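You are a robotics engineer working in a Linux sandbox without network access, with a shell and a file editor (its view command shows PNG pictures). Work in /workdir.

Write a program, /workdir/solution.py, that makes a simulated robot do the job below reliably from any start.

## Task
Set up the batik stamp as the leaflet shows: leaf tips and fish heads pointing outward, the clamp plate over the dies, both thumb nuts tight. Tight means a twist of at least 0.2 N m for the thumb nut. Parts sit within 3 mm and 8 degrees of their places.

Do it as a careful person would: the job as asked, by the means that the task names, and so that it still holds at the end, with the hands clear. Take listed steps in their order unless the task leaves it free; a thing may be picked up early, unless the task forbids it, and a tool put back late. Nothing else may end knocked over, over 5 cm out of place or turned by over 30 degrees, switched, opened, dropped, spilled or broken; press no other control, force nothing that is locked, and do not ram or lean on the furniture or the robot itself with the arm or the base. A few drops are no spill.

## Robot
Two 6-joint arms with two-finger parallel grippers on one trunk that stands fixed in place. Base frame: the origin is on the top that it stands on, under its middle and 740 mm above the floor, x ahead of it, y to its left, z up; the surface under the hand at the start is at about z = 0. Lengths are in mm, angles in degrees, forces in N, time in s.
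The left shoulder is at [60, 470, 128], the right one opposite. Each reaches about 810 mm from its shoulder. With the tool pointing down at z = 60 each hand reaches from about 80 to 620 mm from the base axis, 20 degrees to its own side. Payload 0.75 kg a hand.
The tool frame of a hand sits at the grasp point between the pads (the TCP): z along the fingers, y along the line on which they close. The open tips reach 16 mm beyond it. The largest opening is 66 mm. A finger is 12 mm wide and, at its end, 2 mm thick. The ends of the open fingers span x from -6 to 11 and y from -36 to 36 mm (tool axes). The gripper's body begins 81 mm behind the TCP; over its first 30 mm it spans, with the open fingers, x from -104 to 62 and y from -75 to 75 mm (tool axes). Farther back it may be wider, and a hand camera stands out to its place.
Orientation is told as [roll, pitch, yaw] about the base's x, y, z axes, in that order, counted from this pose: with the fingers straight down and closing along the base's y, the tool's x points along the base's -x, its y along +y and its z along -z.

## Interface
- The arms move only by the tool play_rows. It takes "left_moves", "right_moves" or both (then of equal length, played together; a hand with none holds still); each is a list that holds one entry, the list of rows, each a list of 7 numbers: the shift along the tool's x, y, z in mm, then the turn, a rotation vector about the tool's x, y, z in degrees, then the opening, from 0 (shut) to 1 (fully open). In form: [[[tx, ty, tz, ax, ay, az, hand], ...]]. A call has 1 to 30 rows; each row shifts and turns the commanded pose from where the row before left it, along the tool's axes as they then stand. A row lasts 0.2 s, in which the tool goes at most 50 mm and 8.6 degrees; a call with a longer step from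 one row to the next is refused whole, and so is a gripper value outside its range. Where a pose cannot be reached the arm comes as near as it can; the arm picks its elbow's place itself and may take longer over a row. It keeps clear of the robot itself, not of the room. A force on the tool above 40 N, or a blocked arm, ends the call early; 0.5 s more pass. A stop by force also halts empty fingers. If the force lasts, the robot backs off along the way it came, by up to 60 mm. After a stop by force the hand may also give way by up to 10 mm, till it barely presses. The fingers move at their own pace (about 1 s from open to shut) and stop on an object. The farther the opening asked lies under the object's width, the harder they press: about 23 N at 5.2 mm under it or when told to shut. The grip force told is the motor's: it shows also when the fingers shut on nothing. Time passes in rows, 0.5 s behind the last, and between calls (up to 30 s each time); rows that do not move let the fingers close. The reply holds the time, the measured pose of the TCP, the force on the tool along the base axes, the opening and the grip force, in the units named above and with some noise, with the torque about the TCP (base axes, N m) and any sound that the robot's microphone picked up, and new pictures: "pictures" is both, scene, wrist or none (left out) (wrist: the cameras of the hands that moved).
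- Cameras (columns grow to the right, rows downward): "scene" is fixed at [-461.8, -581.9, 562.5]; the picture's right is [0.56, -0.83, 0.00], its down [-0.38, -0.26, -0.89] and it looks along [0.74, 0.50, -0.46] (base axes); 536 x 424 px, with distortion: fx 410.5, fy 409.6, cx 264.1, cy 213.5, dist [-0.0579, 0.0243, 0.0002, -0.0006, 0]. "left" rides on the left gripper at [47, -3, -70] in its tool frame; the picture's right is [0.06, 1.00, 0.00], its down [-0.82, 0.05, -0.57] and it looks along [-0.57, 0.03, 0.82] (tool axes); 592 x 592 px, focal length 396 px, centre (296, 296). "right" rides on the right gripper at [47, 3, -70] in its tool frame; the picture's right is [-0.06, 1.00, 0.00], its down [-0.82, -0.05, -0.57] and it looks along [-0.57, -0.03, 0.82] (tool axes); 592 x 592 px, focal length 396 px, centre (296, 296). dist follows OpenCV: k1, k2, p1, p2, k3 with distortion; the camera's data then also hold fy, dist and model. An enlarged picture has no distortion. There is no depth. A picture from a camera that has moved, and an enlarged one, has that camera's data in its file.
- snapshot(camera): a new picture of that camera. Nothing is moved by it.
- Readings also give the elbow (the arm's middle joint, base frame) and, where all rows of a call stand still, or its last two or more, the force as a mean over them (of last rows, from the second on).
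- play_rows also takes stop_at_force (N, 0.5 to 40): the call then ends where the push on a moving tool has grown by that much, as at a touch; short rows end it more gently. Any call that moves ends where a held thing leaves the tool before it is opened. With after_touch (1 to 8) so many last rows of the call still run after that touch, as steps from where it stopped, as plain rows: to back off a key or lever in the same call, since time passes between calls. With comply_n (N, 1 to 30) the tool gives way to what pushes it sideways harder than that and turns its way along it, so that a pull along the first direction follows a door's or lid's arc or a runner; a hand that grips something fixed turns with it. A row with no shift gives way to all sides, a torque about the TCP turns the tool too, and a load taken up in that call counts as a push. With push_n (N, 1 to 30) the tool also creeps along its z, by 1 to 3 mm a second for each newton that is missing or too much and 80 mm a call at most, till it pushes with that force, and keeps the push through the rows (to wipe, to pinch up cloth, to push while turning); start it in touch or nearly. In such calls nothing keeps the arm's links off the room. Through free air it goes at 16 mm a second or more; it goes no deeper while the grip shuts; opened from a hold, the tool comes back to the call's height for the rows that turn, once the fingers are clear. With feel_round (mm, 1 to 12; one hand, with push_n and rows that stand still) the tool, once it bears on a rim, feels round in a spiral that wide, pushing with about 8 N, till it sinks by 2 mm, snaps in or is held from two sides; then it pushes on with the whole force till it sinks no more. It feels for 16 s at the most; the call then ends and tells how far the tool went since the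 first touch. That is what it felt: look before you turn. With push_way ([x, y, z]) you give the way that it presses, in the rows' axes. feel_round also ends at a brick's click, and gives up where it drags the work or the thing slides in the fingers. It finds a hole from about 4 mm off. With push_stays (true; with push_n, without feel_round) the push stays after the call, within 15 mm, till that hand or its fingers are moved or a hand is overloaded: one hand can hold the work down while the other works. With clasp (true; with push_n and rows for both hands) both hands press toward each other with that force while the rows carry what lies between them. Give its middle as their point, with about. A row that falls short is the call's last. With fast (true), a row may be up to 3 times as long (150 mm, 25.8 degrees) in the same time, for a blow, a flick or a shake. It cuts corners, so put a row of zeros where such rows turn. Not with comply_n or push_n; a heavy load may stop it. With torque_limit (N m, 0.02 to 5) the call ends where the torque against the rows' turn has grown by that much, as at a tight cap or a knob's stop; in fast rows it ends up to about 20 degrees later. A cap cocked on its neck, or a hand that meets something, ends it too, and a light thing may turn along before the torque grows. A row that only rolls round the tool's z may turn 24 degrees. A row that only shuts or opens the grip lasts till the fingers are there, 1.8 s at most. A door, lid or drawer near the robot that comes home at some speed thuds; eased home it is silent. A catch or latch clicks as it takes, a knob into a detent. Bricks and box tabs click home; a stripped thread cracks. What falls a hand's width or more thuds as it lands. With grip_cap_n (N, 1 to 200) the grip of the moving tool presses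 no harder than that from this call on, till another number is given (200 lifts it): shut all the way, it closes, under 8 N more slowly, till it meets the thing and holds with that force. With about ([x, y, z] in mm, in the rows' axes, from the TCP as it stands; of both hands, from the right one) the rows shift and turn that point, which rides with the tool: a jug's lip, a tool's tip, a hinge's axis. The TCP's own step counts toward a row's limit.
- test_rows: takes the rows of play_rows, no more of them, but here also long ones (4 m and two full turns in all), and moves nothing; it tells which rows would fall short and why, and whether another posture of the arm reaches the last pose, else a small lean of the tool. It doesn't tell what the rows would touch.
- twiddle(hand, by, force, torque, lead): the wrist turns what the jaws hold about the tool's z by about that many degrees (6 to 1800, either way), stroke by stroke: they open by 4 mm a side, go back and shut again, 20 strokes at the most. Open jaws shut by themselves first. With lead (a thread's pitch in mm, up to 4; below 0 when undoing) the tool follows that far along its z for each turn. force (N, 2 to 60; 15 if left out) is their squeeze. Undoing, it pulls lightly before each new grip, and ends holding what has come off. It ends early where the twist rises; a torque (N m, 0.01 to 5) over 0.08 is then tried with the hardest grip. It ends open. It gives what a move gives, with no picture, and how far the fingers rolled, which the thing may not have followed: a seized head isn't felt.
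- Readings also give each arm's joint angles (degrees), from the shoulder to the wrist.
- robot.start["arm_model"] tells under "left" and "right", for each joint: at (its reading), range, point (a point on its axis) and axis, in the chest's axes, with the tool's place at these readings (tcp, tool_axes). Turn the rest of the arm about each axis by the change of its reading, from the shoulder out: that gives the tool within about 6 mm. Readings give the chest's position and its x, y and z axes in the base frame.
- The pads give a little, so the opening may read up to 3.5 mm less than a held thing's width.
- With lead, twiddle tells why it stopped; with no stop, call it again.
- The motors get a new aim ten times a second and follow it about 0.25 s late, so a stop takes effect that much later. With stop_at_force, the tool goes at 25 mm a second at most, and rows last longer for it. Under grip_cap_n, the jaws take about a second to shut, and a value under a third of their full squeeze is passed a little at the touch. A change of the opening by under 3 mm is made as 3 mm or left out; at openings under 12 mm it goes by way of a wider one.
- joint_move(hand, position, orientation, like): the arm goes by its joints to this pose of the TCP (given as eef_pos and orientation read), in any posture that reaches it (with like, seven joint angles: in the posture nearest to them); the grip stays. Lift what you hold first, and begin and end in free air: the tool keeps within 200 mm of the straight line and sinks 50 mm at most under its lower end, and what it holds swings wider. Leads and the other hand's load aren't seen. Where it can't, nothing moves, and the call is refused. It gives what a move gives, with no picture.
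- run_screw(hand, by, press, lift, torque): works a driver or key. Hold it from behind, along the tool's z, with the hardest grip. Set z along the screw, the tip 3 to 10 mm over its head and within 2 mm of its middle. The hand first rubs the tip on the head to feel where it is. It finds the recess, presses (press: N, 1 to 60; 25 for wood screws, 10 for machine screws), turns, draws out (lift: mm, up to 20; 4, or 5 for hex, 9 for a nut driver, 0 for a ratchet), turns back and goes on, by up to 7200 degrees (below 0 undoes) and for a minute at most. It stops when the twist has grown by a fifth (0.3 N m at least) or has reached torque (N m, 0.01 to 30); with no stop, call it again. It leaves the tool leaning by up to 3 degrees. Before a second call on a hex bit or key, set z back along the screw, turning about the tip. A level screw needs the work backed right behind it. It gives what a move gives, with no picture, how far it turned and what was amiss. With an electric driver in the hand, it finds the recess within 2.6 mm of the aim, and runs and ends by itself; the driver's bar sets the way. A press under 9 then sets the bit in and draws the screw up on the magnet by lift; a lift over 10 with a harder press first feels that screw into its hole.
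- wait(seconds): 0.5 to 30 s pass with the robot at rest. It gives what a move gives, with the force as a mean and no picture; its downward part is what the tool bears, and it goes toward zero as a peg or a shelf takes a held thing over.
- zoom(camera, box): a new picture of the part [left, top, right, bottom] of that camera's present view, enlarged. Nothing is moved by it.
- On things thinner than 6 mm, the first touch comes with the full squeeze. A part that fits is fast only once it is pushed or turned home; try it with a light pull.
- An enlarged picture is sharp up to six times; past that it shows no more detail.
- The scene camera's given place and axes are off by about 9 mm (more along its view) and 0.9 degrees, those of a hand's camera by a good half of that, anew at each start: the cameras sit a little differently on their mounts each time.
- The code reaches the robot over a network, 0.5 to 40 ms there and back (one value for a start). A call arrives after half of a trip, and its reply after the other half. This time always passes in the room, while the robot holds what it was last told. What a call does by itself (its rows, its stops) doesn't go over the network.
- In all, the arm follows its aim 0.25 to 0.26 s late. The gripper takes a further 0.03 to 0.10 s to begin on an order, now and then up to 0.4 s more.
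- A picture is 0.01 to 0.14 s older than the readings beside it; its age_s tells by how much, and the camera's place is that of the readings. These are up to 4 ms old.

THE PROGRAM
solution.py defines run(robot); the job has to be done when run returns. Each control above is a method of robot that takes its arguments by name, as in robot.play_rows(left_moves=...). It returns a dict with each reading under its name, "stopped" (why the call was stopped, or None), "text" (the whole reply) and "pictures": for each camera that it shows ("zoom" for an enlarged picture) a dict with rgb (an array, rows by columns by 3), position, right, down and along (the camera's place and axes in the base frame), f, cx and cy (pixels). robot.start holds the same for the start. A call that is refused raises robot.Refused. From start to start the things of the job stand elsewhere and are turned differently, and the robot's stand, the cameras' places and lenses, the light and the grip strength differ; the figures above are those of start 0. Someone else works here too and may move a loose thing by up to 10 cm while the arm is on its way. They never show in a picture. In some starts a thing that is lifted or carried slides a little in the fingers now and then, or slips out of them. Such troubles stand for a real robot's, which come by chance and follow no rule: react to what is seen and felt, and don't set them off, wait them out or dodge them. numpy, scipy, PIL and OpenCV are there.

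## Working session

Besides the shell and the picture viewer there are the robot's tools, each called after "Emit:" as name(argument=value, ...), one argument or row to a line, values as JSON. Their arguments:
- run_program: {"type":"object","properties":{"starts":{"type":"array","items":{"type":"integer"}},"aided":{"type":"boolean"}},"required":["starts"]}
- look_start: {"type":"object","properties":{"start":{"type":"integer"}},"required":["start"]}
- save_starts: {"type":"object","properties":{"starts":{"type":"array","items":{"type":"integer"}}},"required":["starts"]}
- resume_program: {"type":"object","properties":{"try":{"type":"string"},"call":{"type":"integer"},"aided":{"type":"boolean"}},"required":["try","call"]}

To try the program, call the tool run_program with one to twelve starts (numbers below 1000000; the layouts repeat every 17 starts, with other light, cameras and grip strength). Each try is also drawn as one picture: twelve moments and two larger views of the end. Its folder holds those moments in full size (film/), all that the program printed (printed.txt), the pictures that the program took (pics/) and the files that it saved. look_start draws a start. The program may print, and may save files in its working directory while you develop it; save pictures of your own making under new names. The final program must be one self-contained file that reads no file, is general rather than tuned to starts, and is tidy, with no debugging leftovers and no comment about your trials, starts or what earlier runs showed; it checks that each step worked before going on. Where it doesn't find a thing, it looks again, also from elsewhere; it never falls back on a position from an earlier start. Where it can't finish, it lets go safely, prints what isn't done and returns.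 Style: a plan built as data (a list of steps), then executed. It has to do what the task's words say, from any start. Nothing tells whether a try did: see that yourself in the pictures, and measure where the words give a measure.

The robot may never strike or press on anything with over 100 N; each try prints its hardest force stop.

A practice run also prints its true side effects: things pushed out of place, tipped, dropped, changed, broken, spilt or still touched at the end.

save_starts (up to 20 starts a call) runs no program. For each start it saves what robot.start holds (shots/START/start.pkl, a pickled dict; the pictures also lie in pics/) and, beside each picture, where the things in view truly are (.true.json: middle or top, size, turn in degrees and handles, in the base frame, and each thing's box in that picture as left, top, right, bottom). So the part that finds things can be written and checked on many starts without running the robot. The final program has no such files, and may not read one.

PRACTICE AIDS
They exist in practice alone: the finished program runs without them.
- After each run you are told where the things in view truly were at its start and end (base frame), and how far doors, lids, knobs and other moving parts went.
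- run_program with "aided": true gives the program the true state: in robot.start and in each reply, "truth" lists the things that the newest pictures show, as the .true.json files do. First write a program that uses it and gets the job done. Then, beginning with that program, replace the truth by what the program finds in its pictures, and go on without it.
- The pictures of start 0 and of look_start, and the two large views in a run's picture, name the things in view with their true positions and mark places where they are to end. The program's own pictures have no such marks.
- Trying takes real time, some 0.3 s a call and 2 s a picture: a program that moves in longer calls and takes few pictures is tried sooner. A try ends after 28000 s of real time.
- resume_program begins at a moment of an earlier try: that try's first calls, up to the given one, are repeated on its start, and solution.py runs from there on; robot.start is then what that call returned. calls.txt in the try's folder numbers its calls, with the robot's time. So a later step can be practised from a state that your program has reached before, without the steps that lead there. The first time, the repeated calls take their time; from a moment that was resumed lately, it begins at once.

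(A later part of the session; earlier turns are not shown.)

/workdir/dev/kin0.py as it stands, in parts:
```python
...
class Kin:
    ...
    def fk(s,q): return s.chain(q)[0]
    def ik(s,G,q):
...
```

```bash
cd /workdir; cat dev/kin0.py > dev/base1.py; cat >> dev/base1.py <<'EOF'
import pickle
np.set_printoptions(precision=2,suppress=True,linewidth=160)
R0=np.diag([-1.,1,-1])
def mk(p,rpy):
    T=np.eye(4);T[:3,:3]=Rot.from_euler('xyz',rpy,degrees=True).as_matrix()@R0;T[:3,3]=p;return T
def rpy(T): return Rot.from_matrix(T[:3,:3]@R0).as_euler('xyz',degrees=True)
def wrap(a): return (a+180)%360-180
LOG=[]
class Short(Exception): pass
class Arm:
    def __init__(s,robot,side):
        s.robot=robot;s.side=side;s.r=robot.start;s.cmd=s.pose();s.open=1.0;s.K=Kin(robot.start,side);s.sh=s.K.pt[1]
    def pose(s): return mk(s.r[s.side+'_eef_pos'],s.r[s.side+'_orientation'])
    def qr(s): return np.array(s.r[s.side+'_joint angles'])[[0,1,3,4,5,6]]
    def q(s): return s.K.ik(s.pose(),s.qr())
    def head(s,T):
        az=np.degrees(np.arctan2(T[1,3]-s.sh[1],T[0,3]-s.sh[0]));return az+wrap(rpy(T)[2]-az)
    def rows(s,T,step=30,turn=8):
        a=np.r_[s.cmd[:3,3],rpy(s.cmd)[:2],s.head(s.cmd)];b=np.r_[T[:3,3],rpy(T)[:2],s.head(T)]
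        n=max(1,int(np.ceil(max(np.linalg.norm((b-a)[:3])/step,np.abs((b-a)[3:]).sum()/turn))))
        out=[];P=s.cmd
        for i in range(n):
            v=a+(b-a)*(i+1)/n;N=mk(v[:3],v[3:]);D=np.linalg.inv(P)@N;P=N
            out.append([float(x) for x in (*D[:3,3],*Rot.from_matrix(D[:3,:3]).as_rotvec(degrees=True),s.open)])
        return out
    def play(s,rows,tag='',check=True,**kw):
        if check:
            t=s.robot.test_rows(**{s.side+'_moves':[rows]})['text']
            if 'fall short' in t: print(tag,t);raise Short(t)
        s.r=s.robot.play_rows(**{s.side+'_moves':[rows]},**kw)
        for r in rows:
            D=np.eye(4);D[:3,3]=r[:3];D[:3,:3]=Rot.from_rotvec(r[3:6],degrees=True).as_matrix();s.cmd=s.cmd@D
        if s.r['stopped'] or 'out of reach' in s.r['text']: s.cmd=s.pose()
        s.log(tag)
        return s.r
    def log(s,tag):
        P=s.pose()
        print(tag,s.side,'t',s.r['clock'],'cmd',s.cmd[:3,3],rpy(s.cmd),'err',P[:3,3]-s.cmd[:3,3],wrap(rpy(P)-rpy(s.cmd)),'F',s.r[s.side+'_ft_force'],'o',s.r[s.side+'_opening'],s.r['stopped'] or '')
        LOG.append(dict(tag=tag,side=s.side,cmd=s.cmd.copy(),r=s.r))
    def go(s,T,tag='',step=30,hold=0,**kw):
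        rows=s.rows(T,step)+[[0,0,0,0,0,0,s.open]]*hold
        while len(rows)>30:
            s.play(rows[:30],tag);rows=rows[30:]
        return s.play(rows,tag,**kw)
def save(): pickle.dump(LOG,open('log.pkl','wb'))
def zoom(robot,A,box,tag):
    r=robot.zoom(camera=A.side,box=[int(v) for v in box])
    LOG.append(dict(tag=tag,side=A.side,zoom=r,r=A.r,box=box))
def run(robot):
    try: run2(robot)
    finally: save()
EOF
cat dev/base1.py > solution.py; cat >> solution.py <<'EOF'
def run2(robot):
    L=Arm(robot,'left');R=Arm(robot,'right')
    L.go(mk([300,400,250],[0,0,0]),'park')
    R.go(mk([225,-50,130],[0,0,70]),'over')
    q=R.K.ik(R.cmd,R.qr())
    for j,st in ((0,.04),(1,.07),(2,.07),(3,.05),(4,.05)):
        for sg,n in ((1,24),(-1,32)):
            for i in range(n):
                q[j]+=sg*st
                R.go(R.K.fk(q),f'j{j}',check=False)
    for i in range(3):
        T=mk([225+i,-50,140],[0,0,70])
        R.r=robot.joint_move(hand='right',position=[float(v) for v in T[:3,3]],orientation=[0,0,70]);R.cmd=T;R.log('jm');print(R.r['text'])
        R.go(T,'after')
        R.r=robot.wait(seconds=10);R.log('wait')
    R.go(mk([230,-50,140],[0,0,70]),'x')
    for i in range(5):
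        R.r=robot.wait(seconds=5);R.log('wait')
EOF
```

```text
(no output)
```

Emit:
run_program(
  starts=[1],
)

```text
start 1: the program ran to its end; ended at 270 s after 303 calls; force stops 0; side effects: none; picture: runs/006_start1/film.png
truly, at the start (base frame, mm): flower die middle [374.0, -6.0, 14.0], turned 123.0 degrees; leaf die middle [344.0, 116.0, 14.0], turned -19.0 degrees; fish die middle [398.0, -109.0, 14.0], turned -71.0 degrees; leaf die middle [296.0, 216.0, 14.0], turned 64.0 degrees; fish die middle [116.0, 189.0, 14.0], turned 2.0 degrees; leaf die middle [402.0, 236.0, 14.0], turned -113.0 degrees; fish die middle [113.0, 277.0, 14.0], turned 130.0 degrees; clamp plate middle [326.0, -313.0, 15.0], turned -77.0 degrees; thumb nut middle [41.0, -191.0, 7.0], turned -148.0 degrees; stamp block middle [225.0, -50.0, 45.0], turned -90.0 degrees; star die middle [252.0, 144.0, 14.0], turned -50.0 degrees; star die middle [250.0, 286.0, 14.0], turned -80.0 degrees; leaflet middle [583.0, -83.0, 133.0], turned -98.0 degrees; plate rest middle [326.0, -313.0, 6.0], turned -77.0 degrees
truly, at the end (base frame, mm): flower die middle [374.0, -6.0, 14.0], turned 123.0 degrees; leaf die middle [344.0, 116.0, 14.0], turned -19.0 degrees; fish die middle [398.0, -109.0, 14.0], turned -71.0 degrees; leaf die middle [296.0, 216.0, 14.0], turned 64.0 degrees; fish die middle [116.0, 189.0, 14.0], turned 2.0 degrees; leaf die middle [402.0, 236.0, 14.0], turned -113.0 degrees; fish die middle [113.0, 277.0, 14.0], turned 130.0 degrees; clamp plate middle [326.0, -313.0, 15.0], turned -77.0 degrees; thumb nut middle [41.0, -191.0, 7.0], turned -148.0 degrees; thumb nut middle [61.0, -330.0, 7.0], turned 73.0 degrees; stamp block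 middle [225.0, -50.0, 45.0], turned -90.0 degrees; star die middle [252.0, 144.0, 14.0], turned -50.0 degrees; star die middle [250.0, 286.0, 14.0], turned -80.0 degrees; plate rest middle [326.0, -313.0, 6.0], turned -77.0 degrees; leaflet middle [583.0, -83.0, 133.0], turned -98.0 degrees
_opening: 65.9
left_gripper_force: 0.0
left_joint angles: [15.7, -21.0, 0.0, 107.1, 0.6, 93.7, 15.9]
left_elbow: [9.9, 484.0, 429.1]
right_eef_pos: [225.3, -53.0, 131.8]
right_orientation: [0.1, 1.3, 69.8]
right_ft_force: [-0.2, -2.8, -1.5]
right_ft_torque: [0.06, -0.03, -0.12]
right_opening: 65.9
right_gripper_force: 0.0
right_joint angles: [68.4, 20.1, 0.0, 81.0, 0.0, 80.3, -1.5]
right_elbow: [119.0, -322.0, 389.1]
chest position: [-0.2, 0.1, 128.0]
chest axes: [[1.0, 0.0, 0.0], [0.0, 1.0, 0.0], [0.0, 0.0, 1.0]]
after right t 218.8 cmd [226. -50. 140.] [ 0.  0. 70.] err [-0.7 -3.  -8.2] [ 0.1  1.3 -0.2] F [-2.2, -2.9, 0.5] o 65.9 
wait right t 229.3 cmd [226. -50. 140.] [ 0.  0. 70.] err [-0.6 -2.7 -8.5] [ 0.1  1.4 -0.1] F [-0.6, -2.9, 0.5] o 65.9 
jm right t 230.1 cmd [227. -50. 140.] [ 0.  0. 70.] err [-1.6 -2.7 -8.5] [ 0.1  1.4 -0.1] F [-1.9, -3.7, -1.3] o 65.9 
clock: 230.1
left_eef_pos: [298.2, 400.6, 249.8]
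left_orientation: [-0.6, -0.1, 0.2]
left_ft_force: [0.3, 0.9, -0.4]
left_ft_torque: [-0.02, 0.01, 0.02]
left_opening: 65.9
left_gripper_force: 0.0
left_joint angles: [15.7, -21.0, 0.0, 107.1, 0.6, 93.7, 15.9]
left_elbow: [9.9, 484.0, 429.1]
right_eef_pos: [225.4, -52.7, 131.5]
right_orientation: [0.1, 1.4, 69.9]
right_ft_force: [-1.9, -3.7, -1.3]
right_ft_torque: [0.06, -0.04, -0.1]
right_opening: 65.9
right_gripper_force: 0.1
right_joint angles: [68.4, 20.2, 0.0, 81.0, 0.1, 80.3, -1.6]
right_elbow: [119.0, -322.0, 389.1]
chest position: [-0.2, 0.1, 128.0]
chest axes: [[1.0, 0.0, 0.0], [0.0, 1.0, 0.0], [0.0, 0.0, 1.0]]
after right t 230.8 cmd [227. -50. 140.] [ 0.  0. 70.] err [-1.6 -2.6 -8.5] [ 0.1  1.3 -0.1] F [-2.3, -4.0, -0.7] o 65.9 
wait right t 241.3 cmd [227. -50. 140.] [ 0.  0. 70.] err [-1.4 -2.2 -8.6] [ 0.1  1.3 -0.1] F [-1.0, -3.4, 0.1] o 65.9 
x right t 242.0 cmd [230. -50. 140.] [ 0.  0. 70.] err [-4.1 -3.1 -8.3] [0.1 1.5 0.1] F [-3.9, -9.7, -2.2] o 65.9 
wait right t 247.5 cmd [230. -50. 140.] [ 0.  0. 70.] err [-3.  -2.7 -8.3] [0.1 1.4 0.1] F [-2.2, -4.5, -0.9] o 65.9 
wait right t 253.0 cmd [230. -50. 140.] [ 0.  0. 70.] err [-2.6 -2.4 -8.3] [0.1 1.4 0.1] F [-1.8, -3.6, 0.1] o 65.9 
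wait right t 258.5 cmd [230. -50. 140.] [ 0.  0. 70.] err [-2.3 -2.3 -8.1] [0.1 1.4 0.1] F [-1.4, -3.0, -0.2] o 65.9 
wait right t 264.0 cmd [230. -50. 140.] [ 0.  0. 70.] err [-2.  -2.2 -8.2] [0.1 1.4 0.1] F [-1.3, -2.2, 0.2] o 65.9 
wait right t 269.5 cmd [230. -50. 140.] [ 0.  0. 70.] err [-1.8 -2.1 -8.4] [0.1 1.4 0.1] F [-1.2, -1.6, 0.1] o 65.9
```

```bash
cd /workdir; cat > dev/an5.py <<'EOF'
import sys;sys.path.insert(0,'dev')
from base1 import *
from PIL import Image,ImageDraw
st=pickle.load(open('shots/1/start.pkl','rb'));L=pickle.load(open('runs/006_start1/log.pkl','rb'))
K=Kin(st,'right');QC=[];QM=[];QR=[]
for l in L[1:]:
    r=l['r'];q=np.array(r['right_joint angles'])[[0,1,3,4,5,6]]
    QM.append(K.ik(mk(r['right_eef_pos'],r['right_orientation']),q));QC.append(K.ik(l['cmd'],q));QR.append(q)
QM=np.array(QM);QC=np.array(QC);QR=np.array(QR)
im=Image.new('RGB',(1800,1320),'white');d=ImageDraw.Draw(im)
for j in range(6):
    c=QC[0,j]
    for k in np.arange(-1,2.1,.5): d.line([(0,j*220+150-k*70),(1800,j*220+150-k*70)],fill=(225,225,225))
    for A,col in((QC,'red'),(QR,'cyan'),(QM,'blue')):
        d.line([(i*6,j*220+150-(v-c)*70) for i,v in enumerate(A[:,j])],fill=col)
im.save('pics/m1.png')
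EOF
python3 dev/an5.py
```

```text
(no output)
```

View /workdir/pics/m1.png

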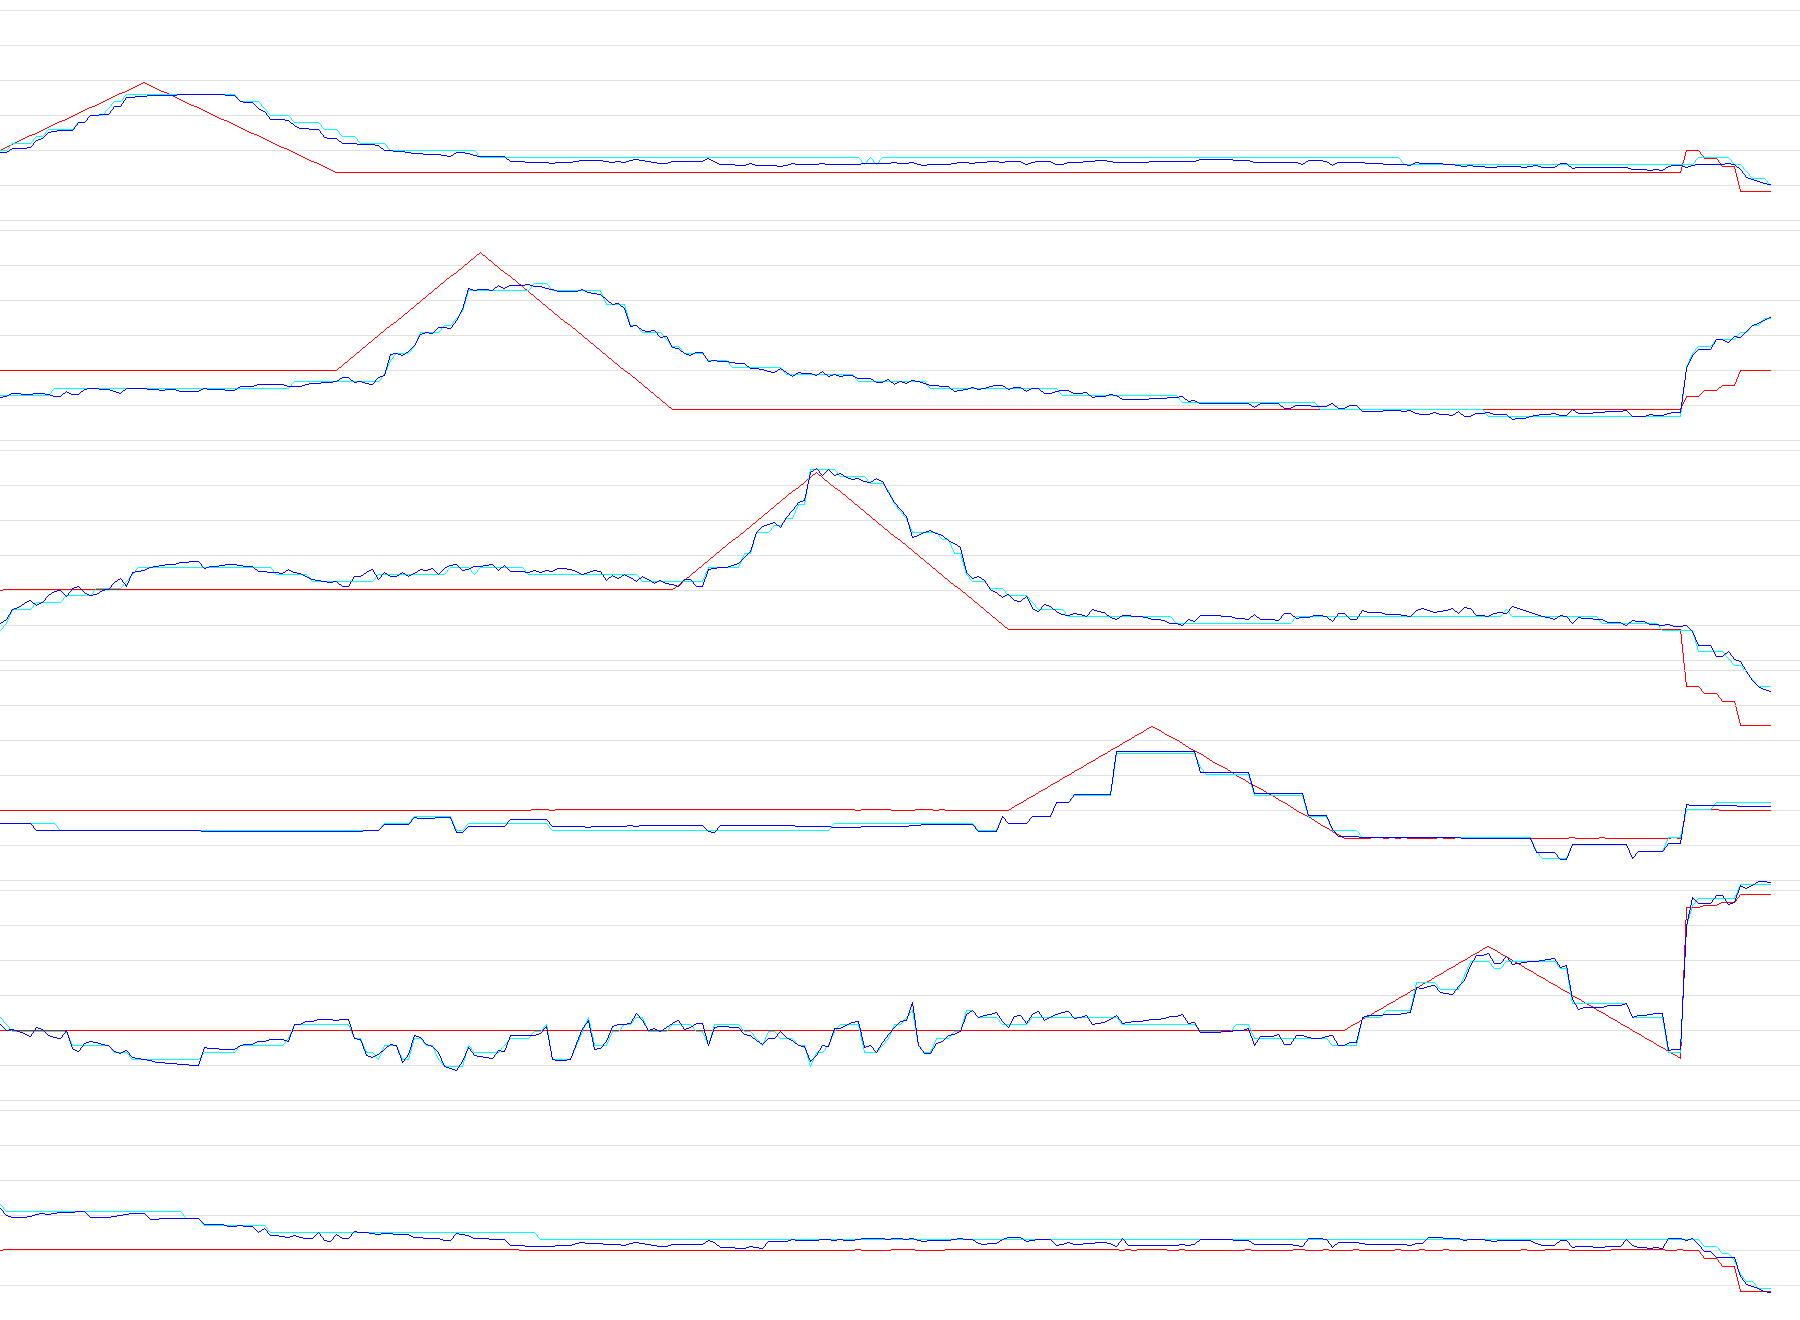

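```bash
cd /workdir; cat dev/base1.py > solution.py; cat >> solution.py <<'EOF'
def run2(robot):
    tr=robot.start['truth']
    get=lambda n:[np.array(t['centre']) for t in tr if t['name']==n]
    L=Arm(robot,'left');R=Arm(robot,'right')
    def look(A,P,yaw,back,up,tag,pitch=0,roll=0,z=True):
        Rm=Rot.from_euler('z',yaw,degrees=True).as_matrix()@Rot.from_euler('xy',[roll,pitch],degrees=True).as_matrix()
        T=np.eye(4);T[:3,:3]=Rm@R0;T[:3,3]=np.array(P)+Rm@[-back,0,up]
        try: A.go(T,tag,hold=2,pictures='wrist')
        except Short: return
        if z: zoom(robot,A,[166,40,426,300],tag+'z')
    R.go(mk([250,-300,200],[0,0,30]),'park')
    L.go(mk([250,250,200],[0,0,0]),'park')
    for name,idx in (('leaf die',1),('fish die',1),('flower die',0)):
        P=get(name)[idx]+[0,0,10];A=R if name=='flower die' else L
        A.go(mk([P[0]-20,P[1],200],[0,0,0]),'via')
        for yaw,back,up,pitch in [(0,15,60,0),(-70,15,60,0),(-140,15,60,0),(-70,5,60,-25) ,(0,5,70,15),(60,15,60,0)]:
            if name=='flower die':
                if pitch!=0: continue
                yaw=130-yaw*.5
            look(A,P+[0,0,20*(name=='flower die')],yaw,back,up,name,pitch)
        A.go(mk([P[0]-20,P[1],200],[0,0,0]),'via')
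    R.go(mk([200,-250,200],[0,0,90]),'via')
    for yaw,back,up,pitch in [(90,15,50,0),(90,5,50,-25),(30,15,50,0),(150,15,50,0)]:
        look(R,[61,-330,14],yaw,back,up,'nut',pitch) if 0 else look(R,get('thumb nut')[0]+[0,0,7],yaw,back,up,'nut',pitch)
    R.go(mk([200,-250,200],[0,0,90]),'via')
    pl=get('clamp plate')[0]
    for yaw,back,up,pitch in [(0,30,130,0),(60,30,130,0),(120,30,130,0),(60,0,110,-25),(-60,30,130,0),(100,-60,70,0)]:
        look(R,pl,yaw,back,up,'plate',pitch,z=False)
    R.go(mk([400,-500,150],[0,0,0]),'via')
    L.go(mk([400,500,150],[0,0,0]),'via')
    for A in (L,R):
        for o in (1,.75,.5,.25,0,1):
            A.open=o;A.go(A.cmd,'fingers',hold=6,pictures='wrist')
    L.go(mk([250,150,150],[0,0,0]),'via')
    R.go(mk([250,-150,170],[0,-45,90]),'grip',pictures='both')
    L.go(mk([250,150,150],[0,0,-90]),'via')
    R.go(mk([250,-150,170],[0,-45,90]),'grip',pictures='both')
EOF
```

```text
(no output)
```

Emit:
run_program(
  starts=[1],
  aided=true,
)

```text
start 1: the program crashed; ended at 46 s after 49 calls; force stops 0; side effects: none; picture: runs/007_start1/film.png
truly, at the start (base frame, mm): flower die middle [374.0, -6.0, 14.0], turned 123.0 degrees; leaf die middle [344.0, 116.0, 14.0], turned -19.0 degrees; fish die middle [398.0, -109.0, 14.0], turned -71.0 degrees; leaf die middle [296.0, 216.0, 14.0], turned 64.0 degrees; fish die middle [116.0, 189.0, 14.0], turned 2.0 degrees; leaf die middle [402.0, 236.0, 14.0], turned -113.0 degrees; fish die middle [113.0, 277.0, 14.0], turned 130.0 degrees; clamp plate middle [326.0, -313.0, 15.0], turned -77.0 degrees; thumb nut middle [41.0, -191.0, 7.0], turned -148.0 degrees; stamp block middle [225.0, -50.0, 45.0], turned -90.0 degrees; star die middle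 [252.0, 144.0, 14.0], turned -50.0 degrees; star die middle [250.0, 286.0, 14.0], turned -80.0 degrees; leaflet middle [583.0, -83.0, 133.0], turned -98.0 degrees; plate rest middle [326.0, -313.0, 6.0], turned -77.0 degrees
truly, at the end (base frame, mm): flower die middle [374.0, -6.0, 14.0], turned 123.0 degrees; leaf die middle [344.0, 116.0, 14.0], turned -19.0 degrees; fish die middle [398.0, -109.0, 14.0], turned -71.0 degrees; leaf die middle [296.0, 216.0, 14.0], turned 64.0 degrees; fish die middle [44.0, 136.0, 14.0], turned 1.0 degrees; leaf die middle [402.0, 236.0, 14.0], turned -113.0 degrees; fish die middle [113.0, 277.0, 14.0], turned 130.0 degrees; clamp plate middle [326.0, -313.0, 15.0], turned -77.0 degrees; plate rest middle [326.0, -313.0, 6.0], turned -77.0 degrees; star die middle [252.0, 144.0, 14.0], turned -50.0 degrees; star die middle [250.0, 286.0, 14.0], turned -80.0 degrees; stamp block middle [225.0, -50.0, 45.0], turned -90.0 degrees; leaflet middle [583.0, -83.0, 133.0], turned -98.0 degrees
49] [-0.2  0.1 -0.5] F [-6.1, 4.4, -1.2] o 65.9 
leaf die left t 22.2 cmd [288.5  203.01  84.  ] [ 0.  0. 60.] err [ 2.   -0.21 -0.3 ] [ 0.  -0.2  0.2] F [5.4, -4.0, -1.1] o 65.9 
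via left t 24.3 cmd [276. 216. 200.] [0. 0. 0.] err [-0.1  2.9 -6.4] [0.8 0.6 0.9] F [-0.8, -0.1, -5.0] o 65.9 
via left t 26.2 cmd [ 96. 189. 200.] [ 0.  0. -0.] err [ 2.4 -0.3  0.3] [ 0.2 -0.6  0. ] F [1.4, -6.5, 1.8] o 65.9 
fish die left t 28.0 cmd [101. 189.  84.] [ 0.  0. -0.] err [ 1.7 -1.8  4.5] [-0.4 -0.7  0.2] F [-1.1, -1.4, 3.4] o 65.9 
fish die left t 30.7 cmd [110.87 203.1   84.  ] [  0.   0. -70.] err [ 1.23 -1.6  -0.3 ] [ 0.7 -0.1  0.2] F [0.4, -7.0, 0.0] o 65.9 
fish die left t 33.5 cmd [127.49 198.64  84.  ] [   0.    0. -140.] err [-0.89  2.56 -0.9 ] [0.2 0.6 0. ] F [-2.4, 5.9, -1.7] o 65.9 
fish die left t 36.9 cmd [105.78 217.09  76.27] [  0. -25. -70.] err [ 3.72 -2.29  1.03] [ 0.5 -0.5 -0.1] F [2.0, -6.6, 0.0] o 65.9 
fish die left t 40.6 cmd [129.29 189.    92.91] [ 0. 15.  0.] err [-0.19  3.5  -0.71] [ 0.  -0.8 -0.8] F [-3.0, 6.5, -1.5] o 65.9 
fish die left t 43.6 cmd [108.5  176.01  84.  ] [ 0.  0. 60.] err [ 3.1   3.69 -1.4 ] [-0.4 -0.5 -0.2] F [0.7, 6.5, -1.9] o 65.9 
via left t 45.8 cmd [ 96. 189. 200.] [-0.  0. -0.] err [ 1.3  1.4 -7.6] [ 1.  -0.4  0.7] F [1.2, 0.5, -5.4] o 65.9 
via right hand would fall short: row 11 (row 11: the arm is stretched; short by 9.0 mm and 1.0 degrees; no clear posture reaches the last pose from here; it does with the tool turned by [30.0, 0.0, 0.0] degrees about the base axes)
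Traceback (most recent call last):
  File "solution.py", line 79, in run
    try: run2(robot)
         ~~~~^^^^^^^
  File "solution.py", line 95, in run2
    A.go(mk([P[0]-20,P[1],200],[0,0,0]),'via')
    ~~~~^^^^^^^^^^^^^^^^^^^^^^^^^^^^^^^^^^^^^^
  File "solution.py", line 73, in go
    return s.play(rows,tag,**kw)
           ~~~~~~^^^^^^^^^^^^^^^
  File "solution.py", line 58, in play
    if 'fall short' in t: print(tag,t);raise Short(t)
                                       ^^^^^^^^^^^^^^
<run_path>.Short: right hand would fall short: row 11 (row 11: the arm is stretched; short by 9.0 mm and 1.0 degrees; no clear posture reaches the last pose from here; it does with the tool turned by [30.0, 0.0, 0.0] degrees about the base axes)
```

```bash
cd /workdir; python3 - <<'EOF'
s=open('solution.py').read()
s=s.replace("(('leaf die',1),('fish die',1),('flower die',0))","(('fish die',2),('flower die',0))").replace("A=R if name=='flower die' else L","A=L").replace("yaw=130-yaw*.5","yaw=-130-yaw*.5+(yaw>0)*100").replace("P[1],200]","P[1],150]")
s=s.replace("    R.go(mk([200,-250,200],[0,0,90]),'via')\n    for yaw,back,up,pitch in [(90","    L.go(mk([250,250,200],[0,0,0]),'park')\n    R.go(mk([200,-250,200],[0,0,90]),'via')\n    for yaw,back,up,pitch in [(90")
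open('solution.py','w').write(s)
EOF
```

```text
(no output)
```

Emit:
run_program(
  starts=[1],
  aided=true,
)

```text
start 1: the program ran to its end; ended at 124 s after 108 calls; force stops 0; side effects: none; picture: runs/008_start1/film.png
truly, at the start (base frame, mm): flower die middle [374.0, -6.0, 14.0], turned 123.0 degrees; leaf die middle [344.0, 116.0, 14.0], turned -19.0 degrees; fish die middle [398.0, -109.0, 14.0], turned -71.0 degrees; leaf die middle [296.0, 216.0, 14.0], turned 64.0 degrees; fish die middle [116.0, 189.0, 14.0], turned 2.0 degrees; leaf die middle [402.0, 236.0, 14.0], turned -113.0 degrees; fish die middle [113.0, 277.0, 14.0], turned 130.0 degrees; clamp plate middle [326.0, -313.0, 15.0], turned -77.0 degrees; thumb nut middle [41.0, -191.0, 7.0], turned -148.0 degrees; stamp block middle [225.0, -50.0, 45.0], turned -90.0 degrees; star die middle [252.0, 144.0, 14.0], turned -50.0 degrees; star die middle [250.0, 286.0, 14.0], turned -80.0 degrees; leaflet middle [583.0, -83.0, 133.0], turned -98.0 degrees; plate rest middle [326.0, -313.0, 6.0], turned -77.0 degrees
truly, at the end (base frame, mm): flower die middle [374.0, -6.0, 14.0], turned 123.0 degrees; leaf die middle [344.0, 116.0, 14.0], turned -19.0 degrees; fish die middle [398.0, -109.0, 14.0], turned -71.0 degrees; leaf die middle [296.0, 216.0, 14.0], turned 64.0 degrees; fish die middle [116.0, 189.0, 14.0], turned 2.0 degrees; leaf die middle [402.0, 236.0, 14.0], turned -113.0 degrees; fish die middle [113.0, 277.0, 14.0], turned 130.0 degrees; clamp plate middle [326.0, -313.0, 15.0], turned -77.0 degrees; thumb nut middle [41.0, -191.0, 7.0], turned -148.0 degrees; thumb nut middle [61.0, -330.0, 7.0], turned 73.0 degrees; star die middle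 [252.0, 144.0, 14.0], turned -50.0 degrees; stamp block middle [225.0, -50.0, 45.0], turned -90.0 degrees; star die middle [250.0, 286.0, 14.0], turned -80.0 degrees; leaflet middle [583.0, -83.0, 133.0], turned -98.0 degrees
49] [ 0.6 -0.7  0.7] F [5.8, 2.3, 1.7] o 65.9 
plate right t 74.9 cmd [ 311.   -287.02  145.  ] [  0.   0. -60.] err [-3.2   0.52 -1.6 ] [0.2 0.5 0.6] F [-5.5, -3.7, -2.6] o 65.9 
plate right t 79.8 cmd [ 315.58 -253.91   85.  ] [  0.   0. 100.] err [0.72 1.21 2.9 ] [-0.5 -0.9 -0.8] F [-0.2, -0.7, 2.3] o 65.9 
via right t 83.0 cmd [ 400. -500.  150.] [-0.  0.  0.] err [-4.2  5.4 -3.8] [1.3 0.4 0.5] F [-7.2, 1.4, -1.3] o 65.9 
via left t 85.5 cmd [400. 500. 150.] [-0.  0.  0.] err [-3.2 -4.1 -2.4] [-0.8  0.6  0. ] F [-6.9, -0.1, -2.3] o 65.9 
fingers left t 87.4 cmd [400. 500. 150.] [-0.  0.  0.] err [-2.3 -4.2 -2.3] [-0.8  0.5  0. ] F [-6.9, -1.2, -0.8] o 65.9 
fingers left t 89.9 cmd [400. 500. 150.] [-0.  0.  0.] err [-1.9 -4.1 -2.8] [-0.8  0.6 -0.1] F [-3.6, -1.4, -1.0] o 50.0 
fingers left t 92.1 cmd [400. 500. 150.] [-0.  0.  0.] err [-1.5 -3.8 -2.6] [-0.9  0.5 -0.2] F [-3.6, -2.0, -1.3] o 32.9 
fingers left t 94.2 cmd [400. 500. 150.] [-0.  0.  0.] err [-1.1 -3.8 -2.4] [-0.9  0.5 -0.2] F [-3.2, -2.1, -1.0] o 15.9 
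fingers left t 96.4 cmd [400. 500. 150.] [-0.  0.  0.] err [-1.1 -3.7 -2.2] [-0.9  0.5 -0.2] F [-4.9, -0.4, -1.7] o 0.0 
fingers left t 99.9 cmd [400. 500. 150.] [-0.  0.  0.] err [-1.2 -3.7 -2.1] [-0.9  0.6 -0.2] F [-2.2, 0.1, -1.8] o 65.9 
fingers right t 101.9 cmd [ 400. -500.  150.] [-0.  0.  0.] err [-2.4  4.6 -2.5] [1.3 0.2 0.3] F [-3.2, -0.4, -0.9] o 65.9 
fingers right t 104.2 cmd [ 400. -500.  150.] [-0.  0.  0.] err [-2.4  4.6 -2.5] [1.3 0.2 0.3] F [-2.1, 0.3, 0.7] o 50.0 
fingers right t 106.4 cmd [ 400. -500.  150.] [-0.  0.  0.] err [-2.3  4.4 -2.5] [1.3 0.2 0.3] F [-2.3, 1.0, 0.7] o 32.9 
fingers right t 108.5 cmd [ 400. -500.  150.] [-0.  0.  0.] err [-2.3  4.4 -2.6] [1.3 0.2 0.3] F [-1.2, 0.8, 0.7] o 17.0 
fingers right t 110.6 cmd [ 400. -500.  150.] [-0.  0.  0.] err [-2.3  4.3 -2.5] [1.3 0.2 0.3] F [-3.0, 0.2, -0.2] o 0.0 
fingers right t 113.4 cmd [ 400. -500.  150.] [-0.  0.  0.] err [-2.3  4.2 -2.5] [1.3 0.2 0.3] F [-0.2, -0.2, 1.2] o 65.9 
via left t 116.5 cmd [250. 150. 150.] [-0.  0.  0.] err [ 0.7  3.5 -0.4] [ 0.1  0.  -0.4] F [-3.7, 6.3, -3.0] o 65.9 
grip right t 120.5 cmd [ 250. -150.  170.] [ -0. -45.  90.] err [-2.3 -4.1 -1.9] [ 0.1 -0.1 -0.4] F [-5.3, -3.7, -0.9] o 65.9 
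via left t 123.5 cmd [250. 150. 150.] [  0.   0. -90.] err [1.5 2.5 0.1] [0.2 0.3 0.7] F [-2.5, 5.4, -2.3] o 65.9 
grip right t 124.2 cmd [ 250. -150.  170.] [  0. -45.  90.] err [-2.  -2.7 -1.3] [ 0.2 -0.3 -0.4] F [-4.0, -3.4, -1.0] o 65.9
```

```bash
cd /workdir; ls; ls dev runs; cat dev/kin0.py; cat dev/base1.py
```

```text
dev
mont.py
pics
runs
shots
solution.py
start0
dev:
an1.py
an2.py
an3.py
an4.py
an5.py
base0.py
base1.py
block1.pkl
err1.pkl
fitblock.py
kin0.py
vis0.py

runs:
002_start1
003_start1
004_start1
005_start1
006_start1
007_start1
008_start1
import numpy as np
from scipy.spatial.transform import Rotation as Rot
def rot(ax,a):
    return Rot.from_rotvec(np.array(ax,float)*np.radians(a)).as_matrix()
class Kin:
    def __init__(s,start,side):
        m=start['arm_model'][side]; k=[0,1,3,4,5,6]
        o=np.array(start['chest position']);A=np.array(start['chest axes']).T
        s.q0=np.array(m['at'])[k]; s.pt=np.array(m['point'])[k]@A.T+o; s.ax=np.array(m['axis'])[k]@A.T
        s.ax/=np.linalg.norm(s.ax,axis=1)[:,None]
        s.T0=np.eye(4); s.T0[:3,:3]=Rot.from_matrix(A@np.array(m['tool_axes']).T).as_matrix(); s.T0[:3,3]=A@m['tcp']+o
        s.range=np.array(m['range'])[k]
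    def chain(s,q):
        T=np.eye(4);P=[];X=[]
        for i in range(6):
            P.append(T[:3,:3]@s.pt[i]+T[:3,3]);X.append(T[:3,:3]@s.ax[i])
            E=np.eye(4);E[:3,:3]=rot(s.ax[i],q[i]-s.q0[i]);E[:3,3]=s.pt[i]-E[:3,:3]@s.pt[i]
            T=T@E
        return T@s.T0,np.array(P),np.array(X)
    def fk(s,q): return s.chain(q)[0]
    def ik(s,G,q):
        q=np.array(q,float)
        for it in range(30):
            T,P,X=s.chain(q)
            J=np.vstack([np.cross(X,T[:3,3]-P).T,X.T*200])
            e=np.r_[G[:3,3]-T[:3,3],200*Rot.from_matrix(G[:3,:3]@T[:3,:3].T).as_rotvec()]
            d=np.linalg.solve(J.T@J+1e-1*np.eye(6),J.T@e);q+=np.degrees(d)
            if np.abs(d).max()<1e-7:break
        return q
import numpy as np
from scipy.spatial.transform import Rotation as Rot
def rot(ax,a):
    return Rot.from_rotvec(np.array(ax,float)*np.radians(a)).as_matrix()
class Kin:
    def __init__(s,start,side):
        m=start['arm_model'][side]; k=[0,1,3,4,5,6]
        o=np.array(start['chest position']);A=np.array(start['chest axes']).T
        s.q0=np.array(m['at'])[k]; s.pt=np.array(m['point'])[k]@A.T+o; s.ax=np.array(m['axis'])[k]@A.T
        s.ax/=np.linalg.norm(s.ax,axis=1)[:,None]
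        s.T0=np.eye(4); s.T0[:3,:3]=Rot.from_matrix(A@np.array(m['tool_axes']).T).as_matrix(); s.T0[:3,3]=A@m['tcp']+o
        s.range=np.array(m['range'])[k]
    def chain(s,q):
        T=np.eye(4);P=[];X=[]
        for i in range(6):
            P.append(T[:3,:3]@s.pt[i]+T[:3,3]);X.append(T[:3,:3]@s.ax[i])
            E=np.eye(4);E[:3,:3]=rot(s.ax[i],q[i]-s.q0[i]);E[:3,3]=s.pt[i]-E[:3,:3]@s.pt[i]
            T=T@E
        return T@s.T0,np.array(P),np.array(X)
    def fk(s,q): return s.chain(q)[0]
    def ik(s,G,q):
        q=np.array(q,float)
        for it in range(30):
            T,P,X=s.chain(q)
            J=np.vstack([np.cross(X,T[:3,3]-P).T,X.T*200])
            e=np.r_[G[:3,3]-T[:3,3],200*Rot.from_matrix(G[:3,:3]@T[:3,:3].T).as_rotvec()]
            d=np.linalg.solve(J.T@J+1e-1*np.eye(6),J.T@e);q+=np.degrees(d)
            if np.abs(d).max()<1e-7:break
        return q
import pickle
np.set_printoptions(precision=2,suppress=True,linewidth=160)
R0=np.diag([-1.,1,-1])
def mk(p,rpy):
    T=np.eye(4);T[:3,:3]=Rot.from_euler('xyz',rpy,degrees=True).as_matrix()@R0;T[:3,3]=p;return T
def rpy(T): return Rot.from_matrix(T[:3,:3]@R0).as_euler('xyz',degrees=True)
def wrap(a): return (a+180)%360-180
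LOG=[]
class Short(Exception): pass
class Arm:
    def __init__(s,robot,side):
        s.robot=robot;s.side=side;s.r=robot.start;s.cmd=s.pose();s.open=1.0;s.K=Kin(robot.start,side);s.sh=s.K.pt[1]
    def pose(s): return mk(s.r[s.side+'_eef_pos'],s.r[s.side+'_orientation'])
    def qr(s): return np.array(s.r[s.side+'_joint angles'])[[0,1,3,4,5,6]]
    def q(s): return s.K.ik(s.pose(),s.qr())
    def head(s,T):
        az=np.degrees(np.arctan2(T[1,3]-s.sh[1],T[0,3]-s.sh[0]));return az+wrap(rpy(T)[2]-az)
    def rows(s,T,step=30,turn=8):
        a=np.r_[s.cmd[:3,3],rpy(s.cmd)[:2],s.head(s.cmd)];b=np.r_[T[:3,3],rpy(T)[:2],s.head(T)]
        n=max(1,int(np.ceil(max(np.linalg.norm((b-a)[:3])/step,np.abs((b-a)[3:]).sum()/turn))))
        out=[];P=s.cmd
        for i in range(n):
            v=a+(b-a)*(i+1)/n;N=mk(v[:3],v[3:]);D=np.linalg.inv(P)@N;P=N
            out.append([float(x) for x in (*D[:3,3],*Rot.from_matrix(D[:3,:3]).as_rotvec(degrees=True),s.open)])
        return out
    def play(s,rows,tag='',check=True,**kw):
        if check:
            t=s.robot.test_rows(**{s.side+'_moves':[rows]})['text']
            if 'fall short' in t: print(tag,t);raise Short(t)
        s.r=s.robot.play_rows(**{s.side+'_moves':[rows]},**kw)
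        for r in rows:
            D=np.eye(4);D[:3,3]=r[:3];D[:3,:3]=Rot.from_rotvec(r[3:6],degrees=True).as_matrix();s.cmd=s.cmd@D
        if s.r['stopped'] or 'out of reach' in s.r['text']: s.cmd=s.pose()
        s.log(tag)
        return s.r
    def log(s,tag):
        P=s.pose()
        print(tag,s.side,'t',s.r['clock'],'cmd',s.cmd[:3,3],rpy(s.cmd),'err',P[:3,3]-s.cmd[:3,3],wrap(rpy(P)-rpy(s.cmd)),'F',s.r[s.side+'_ft_force'],'o',s.r[s.side+'_opening'],s.r['stopped'] or '')
        LOG.append(dict(tag=tag,side=s.side,cmd=s.cmd.copy(),r=s.r))
    def go(s,T,tag='',step=30,hold=0,**kw):
        rows=s.rows(T,step)+[[0,0,0,0,0,0,s.open]]*hold
        while len(rows)>30:
            s.play(rows[:30],tag);rows=rows[30:]
        return s.play(rows,tag,**kw)
def save(): pickle.dump(LOG,open('log.pkl','wb'))
def zoom(robot,A,box,tag):
    r=robot.zoom(camera=A.side,box=[int(v) for v in box])
    LOG.append(dict(tag=tag,side=A.side,zoom=r,r=A.r,box=box))
def run(robot):
    try: run2(robot)
    finally: save()
```

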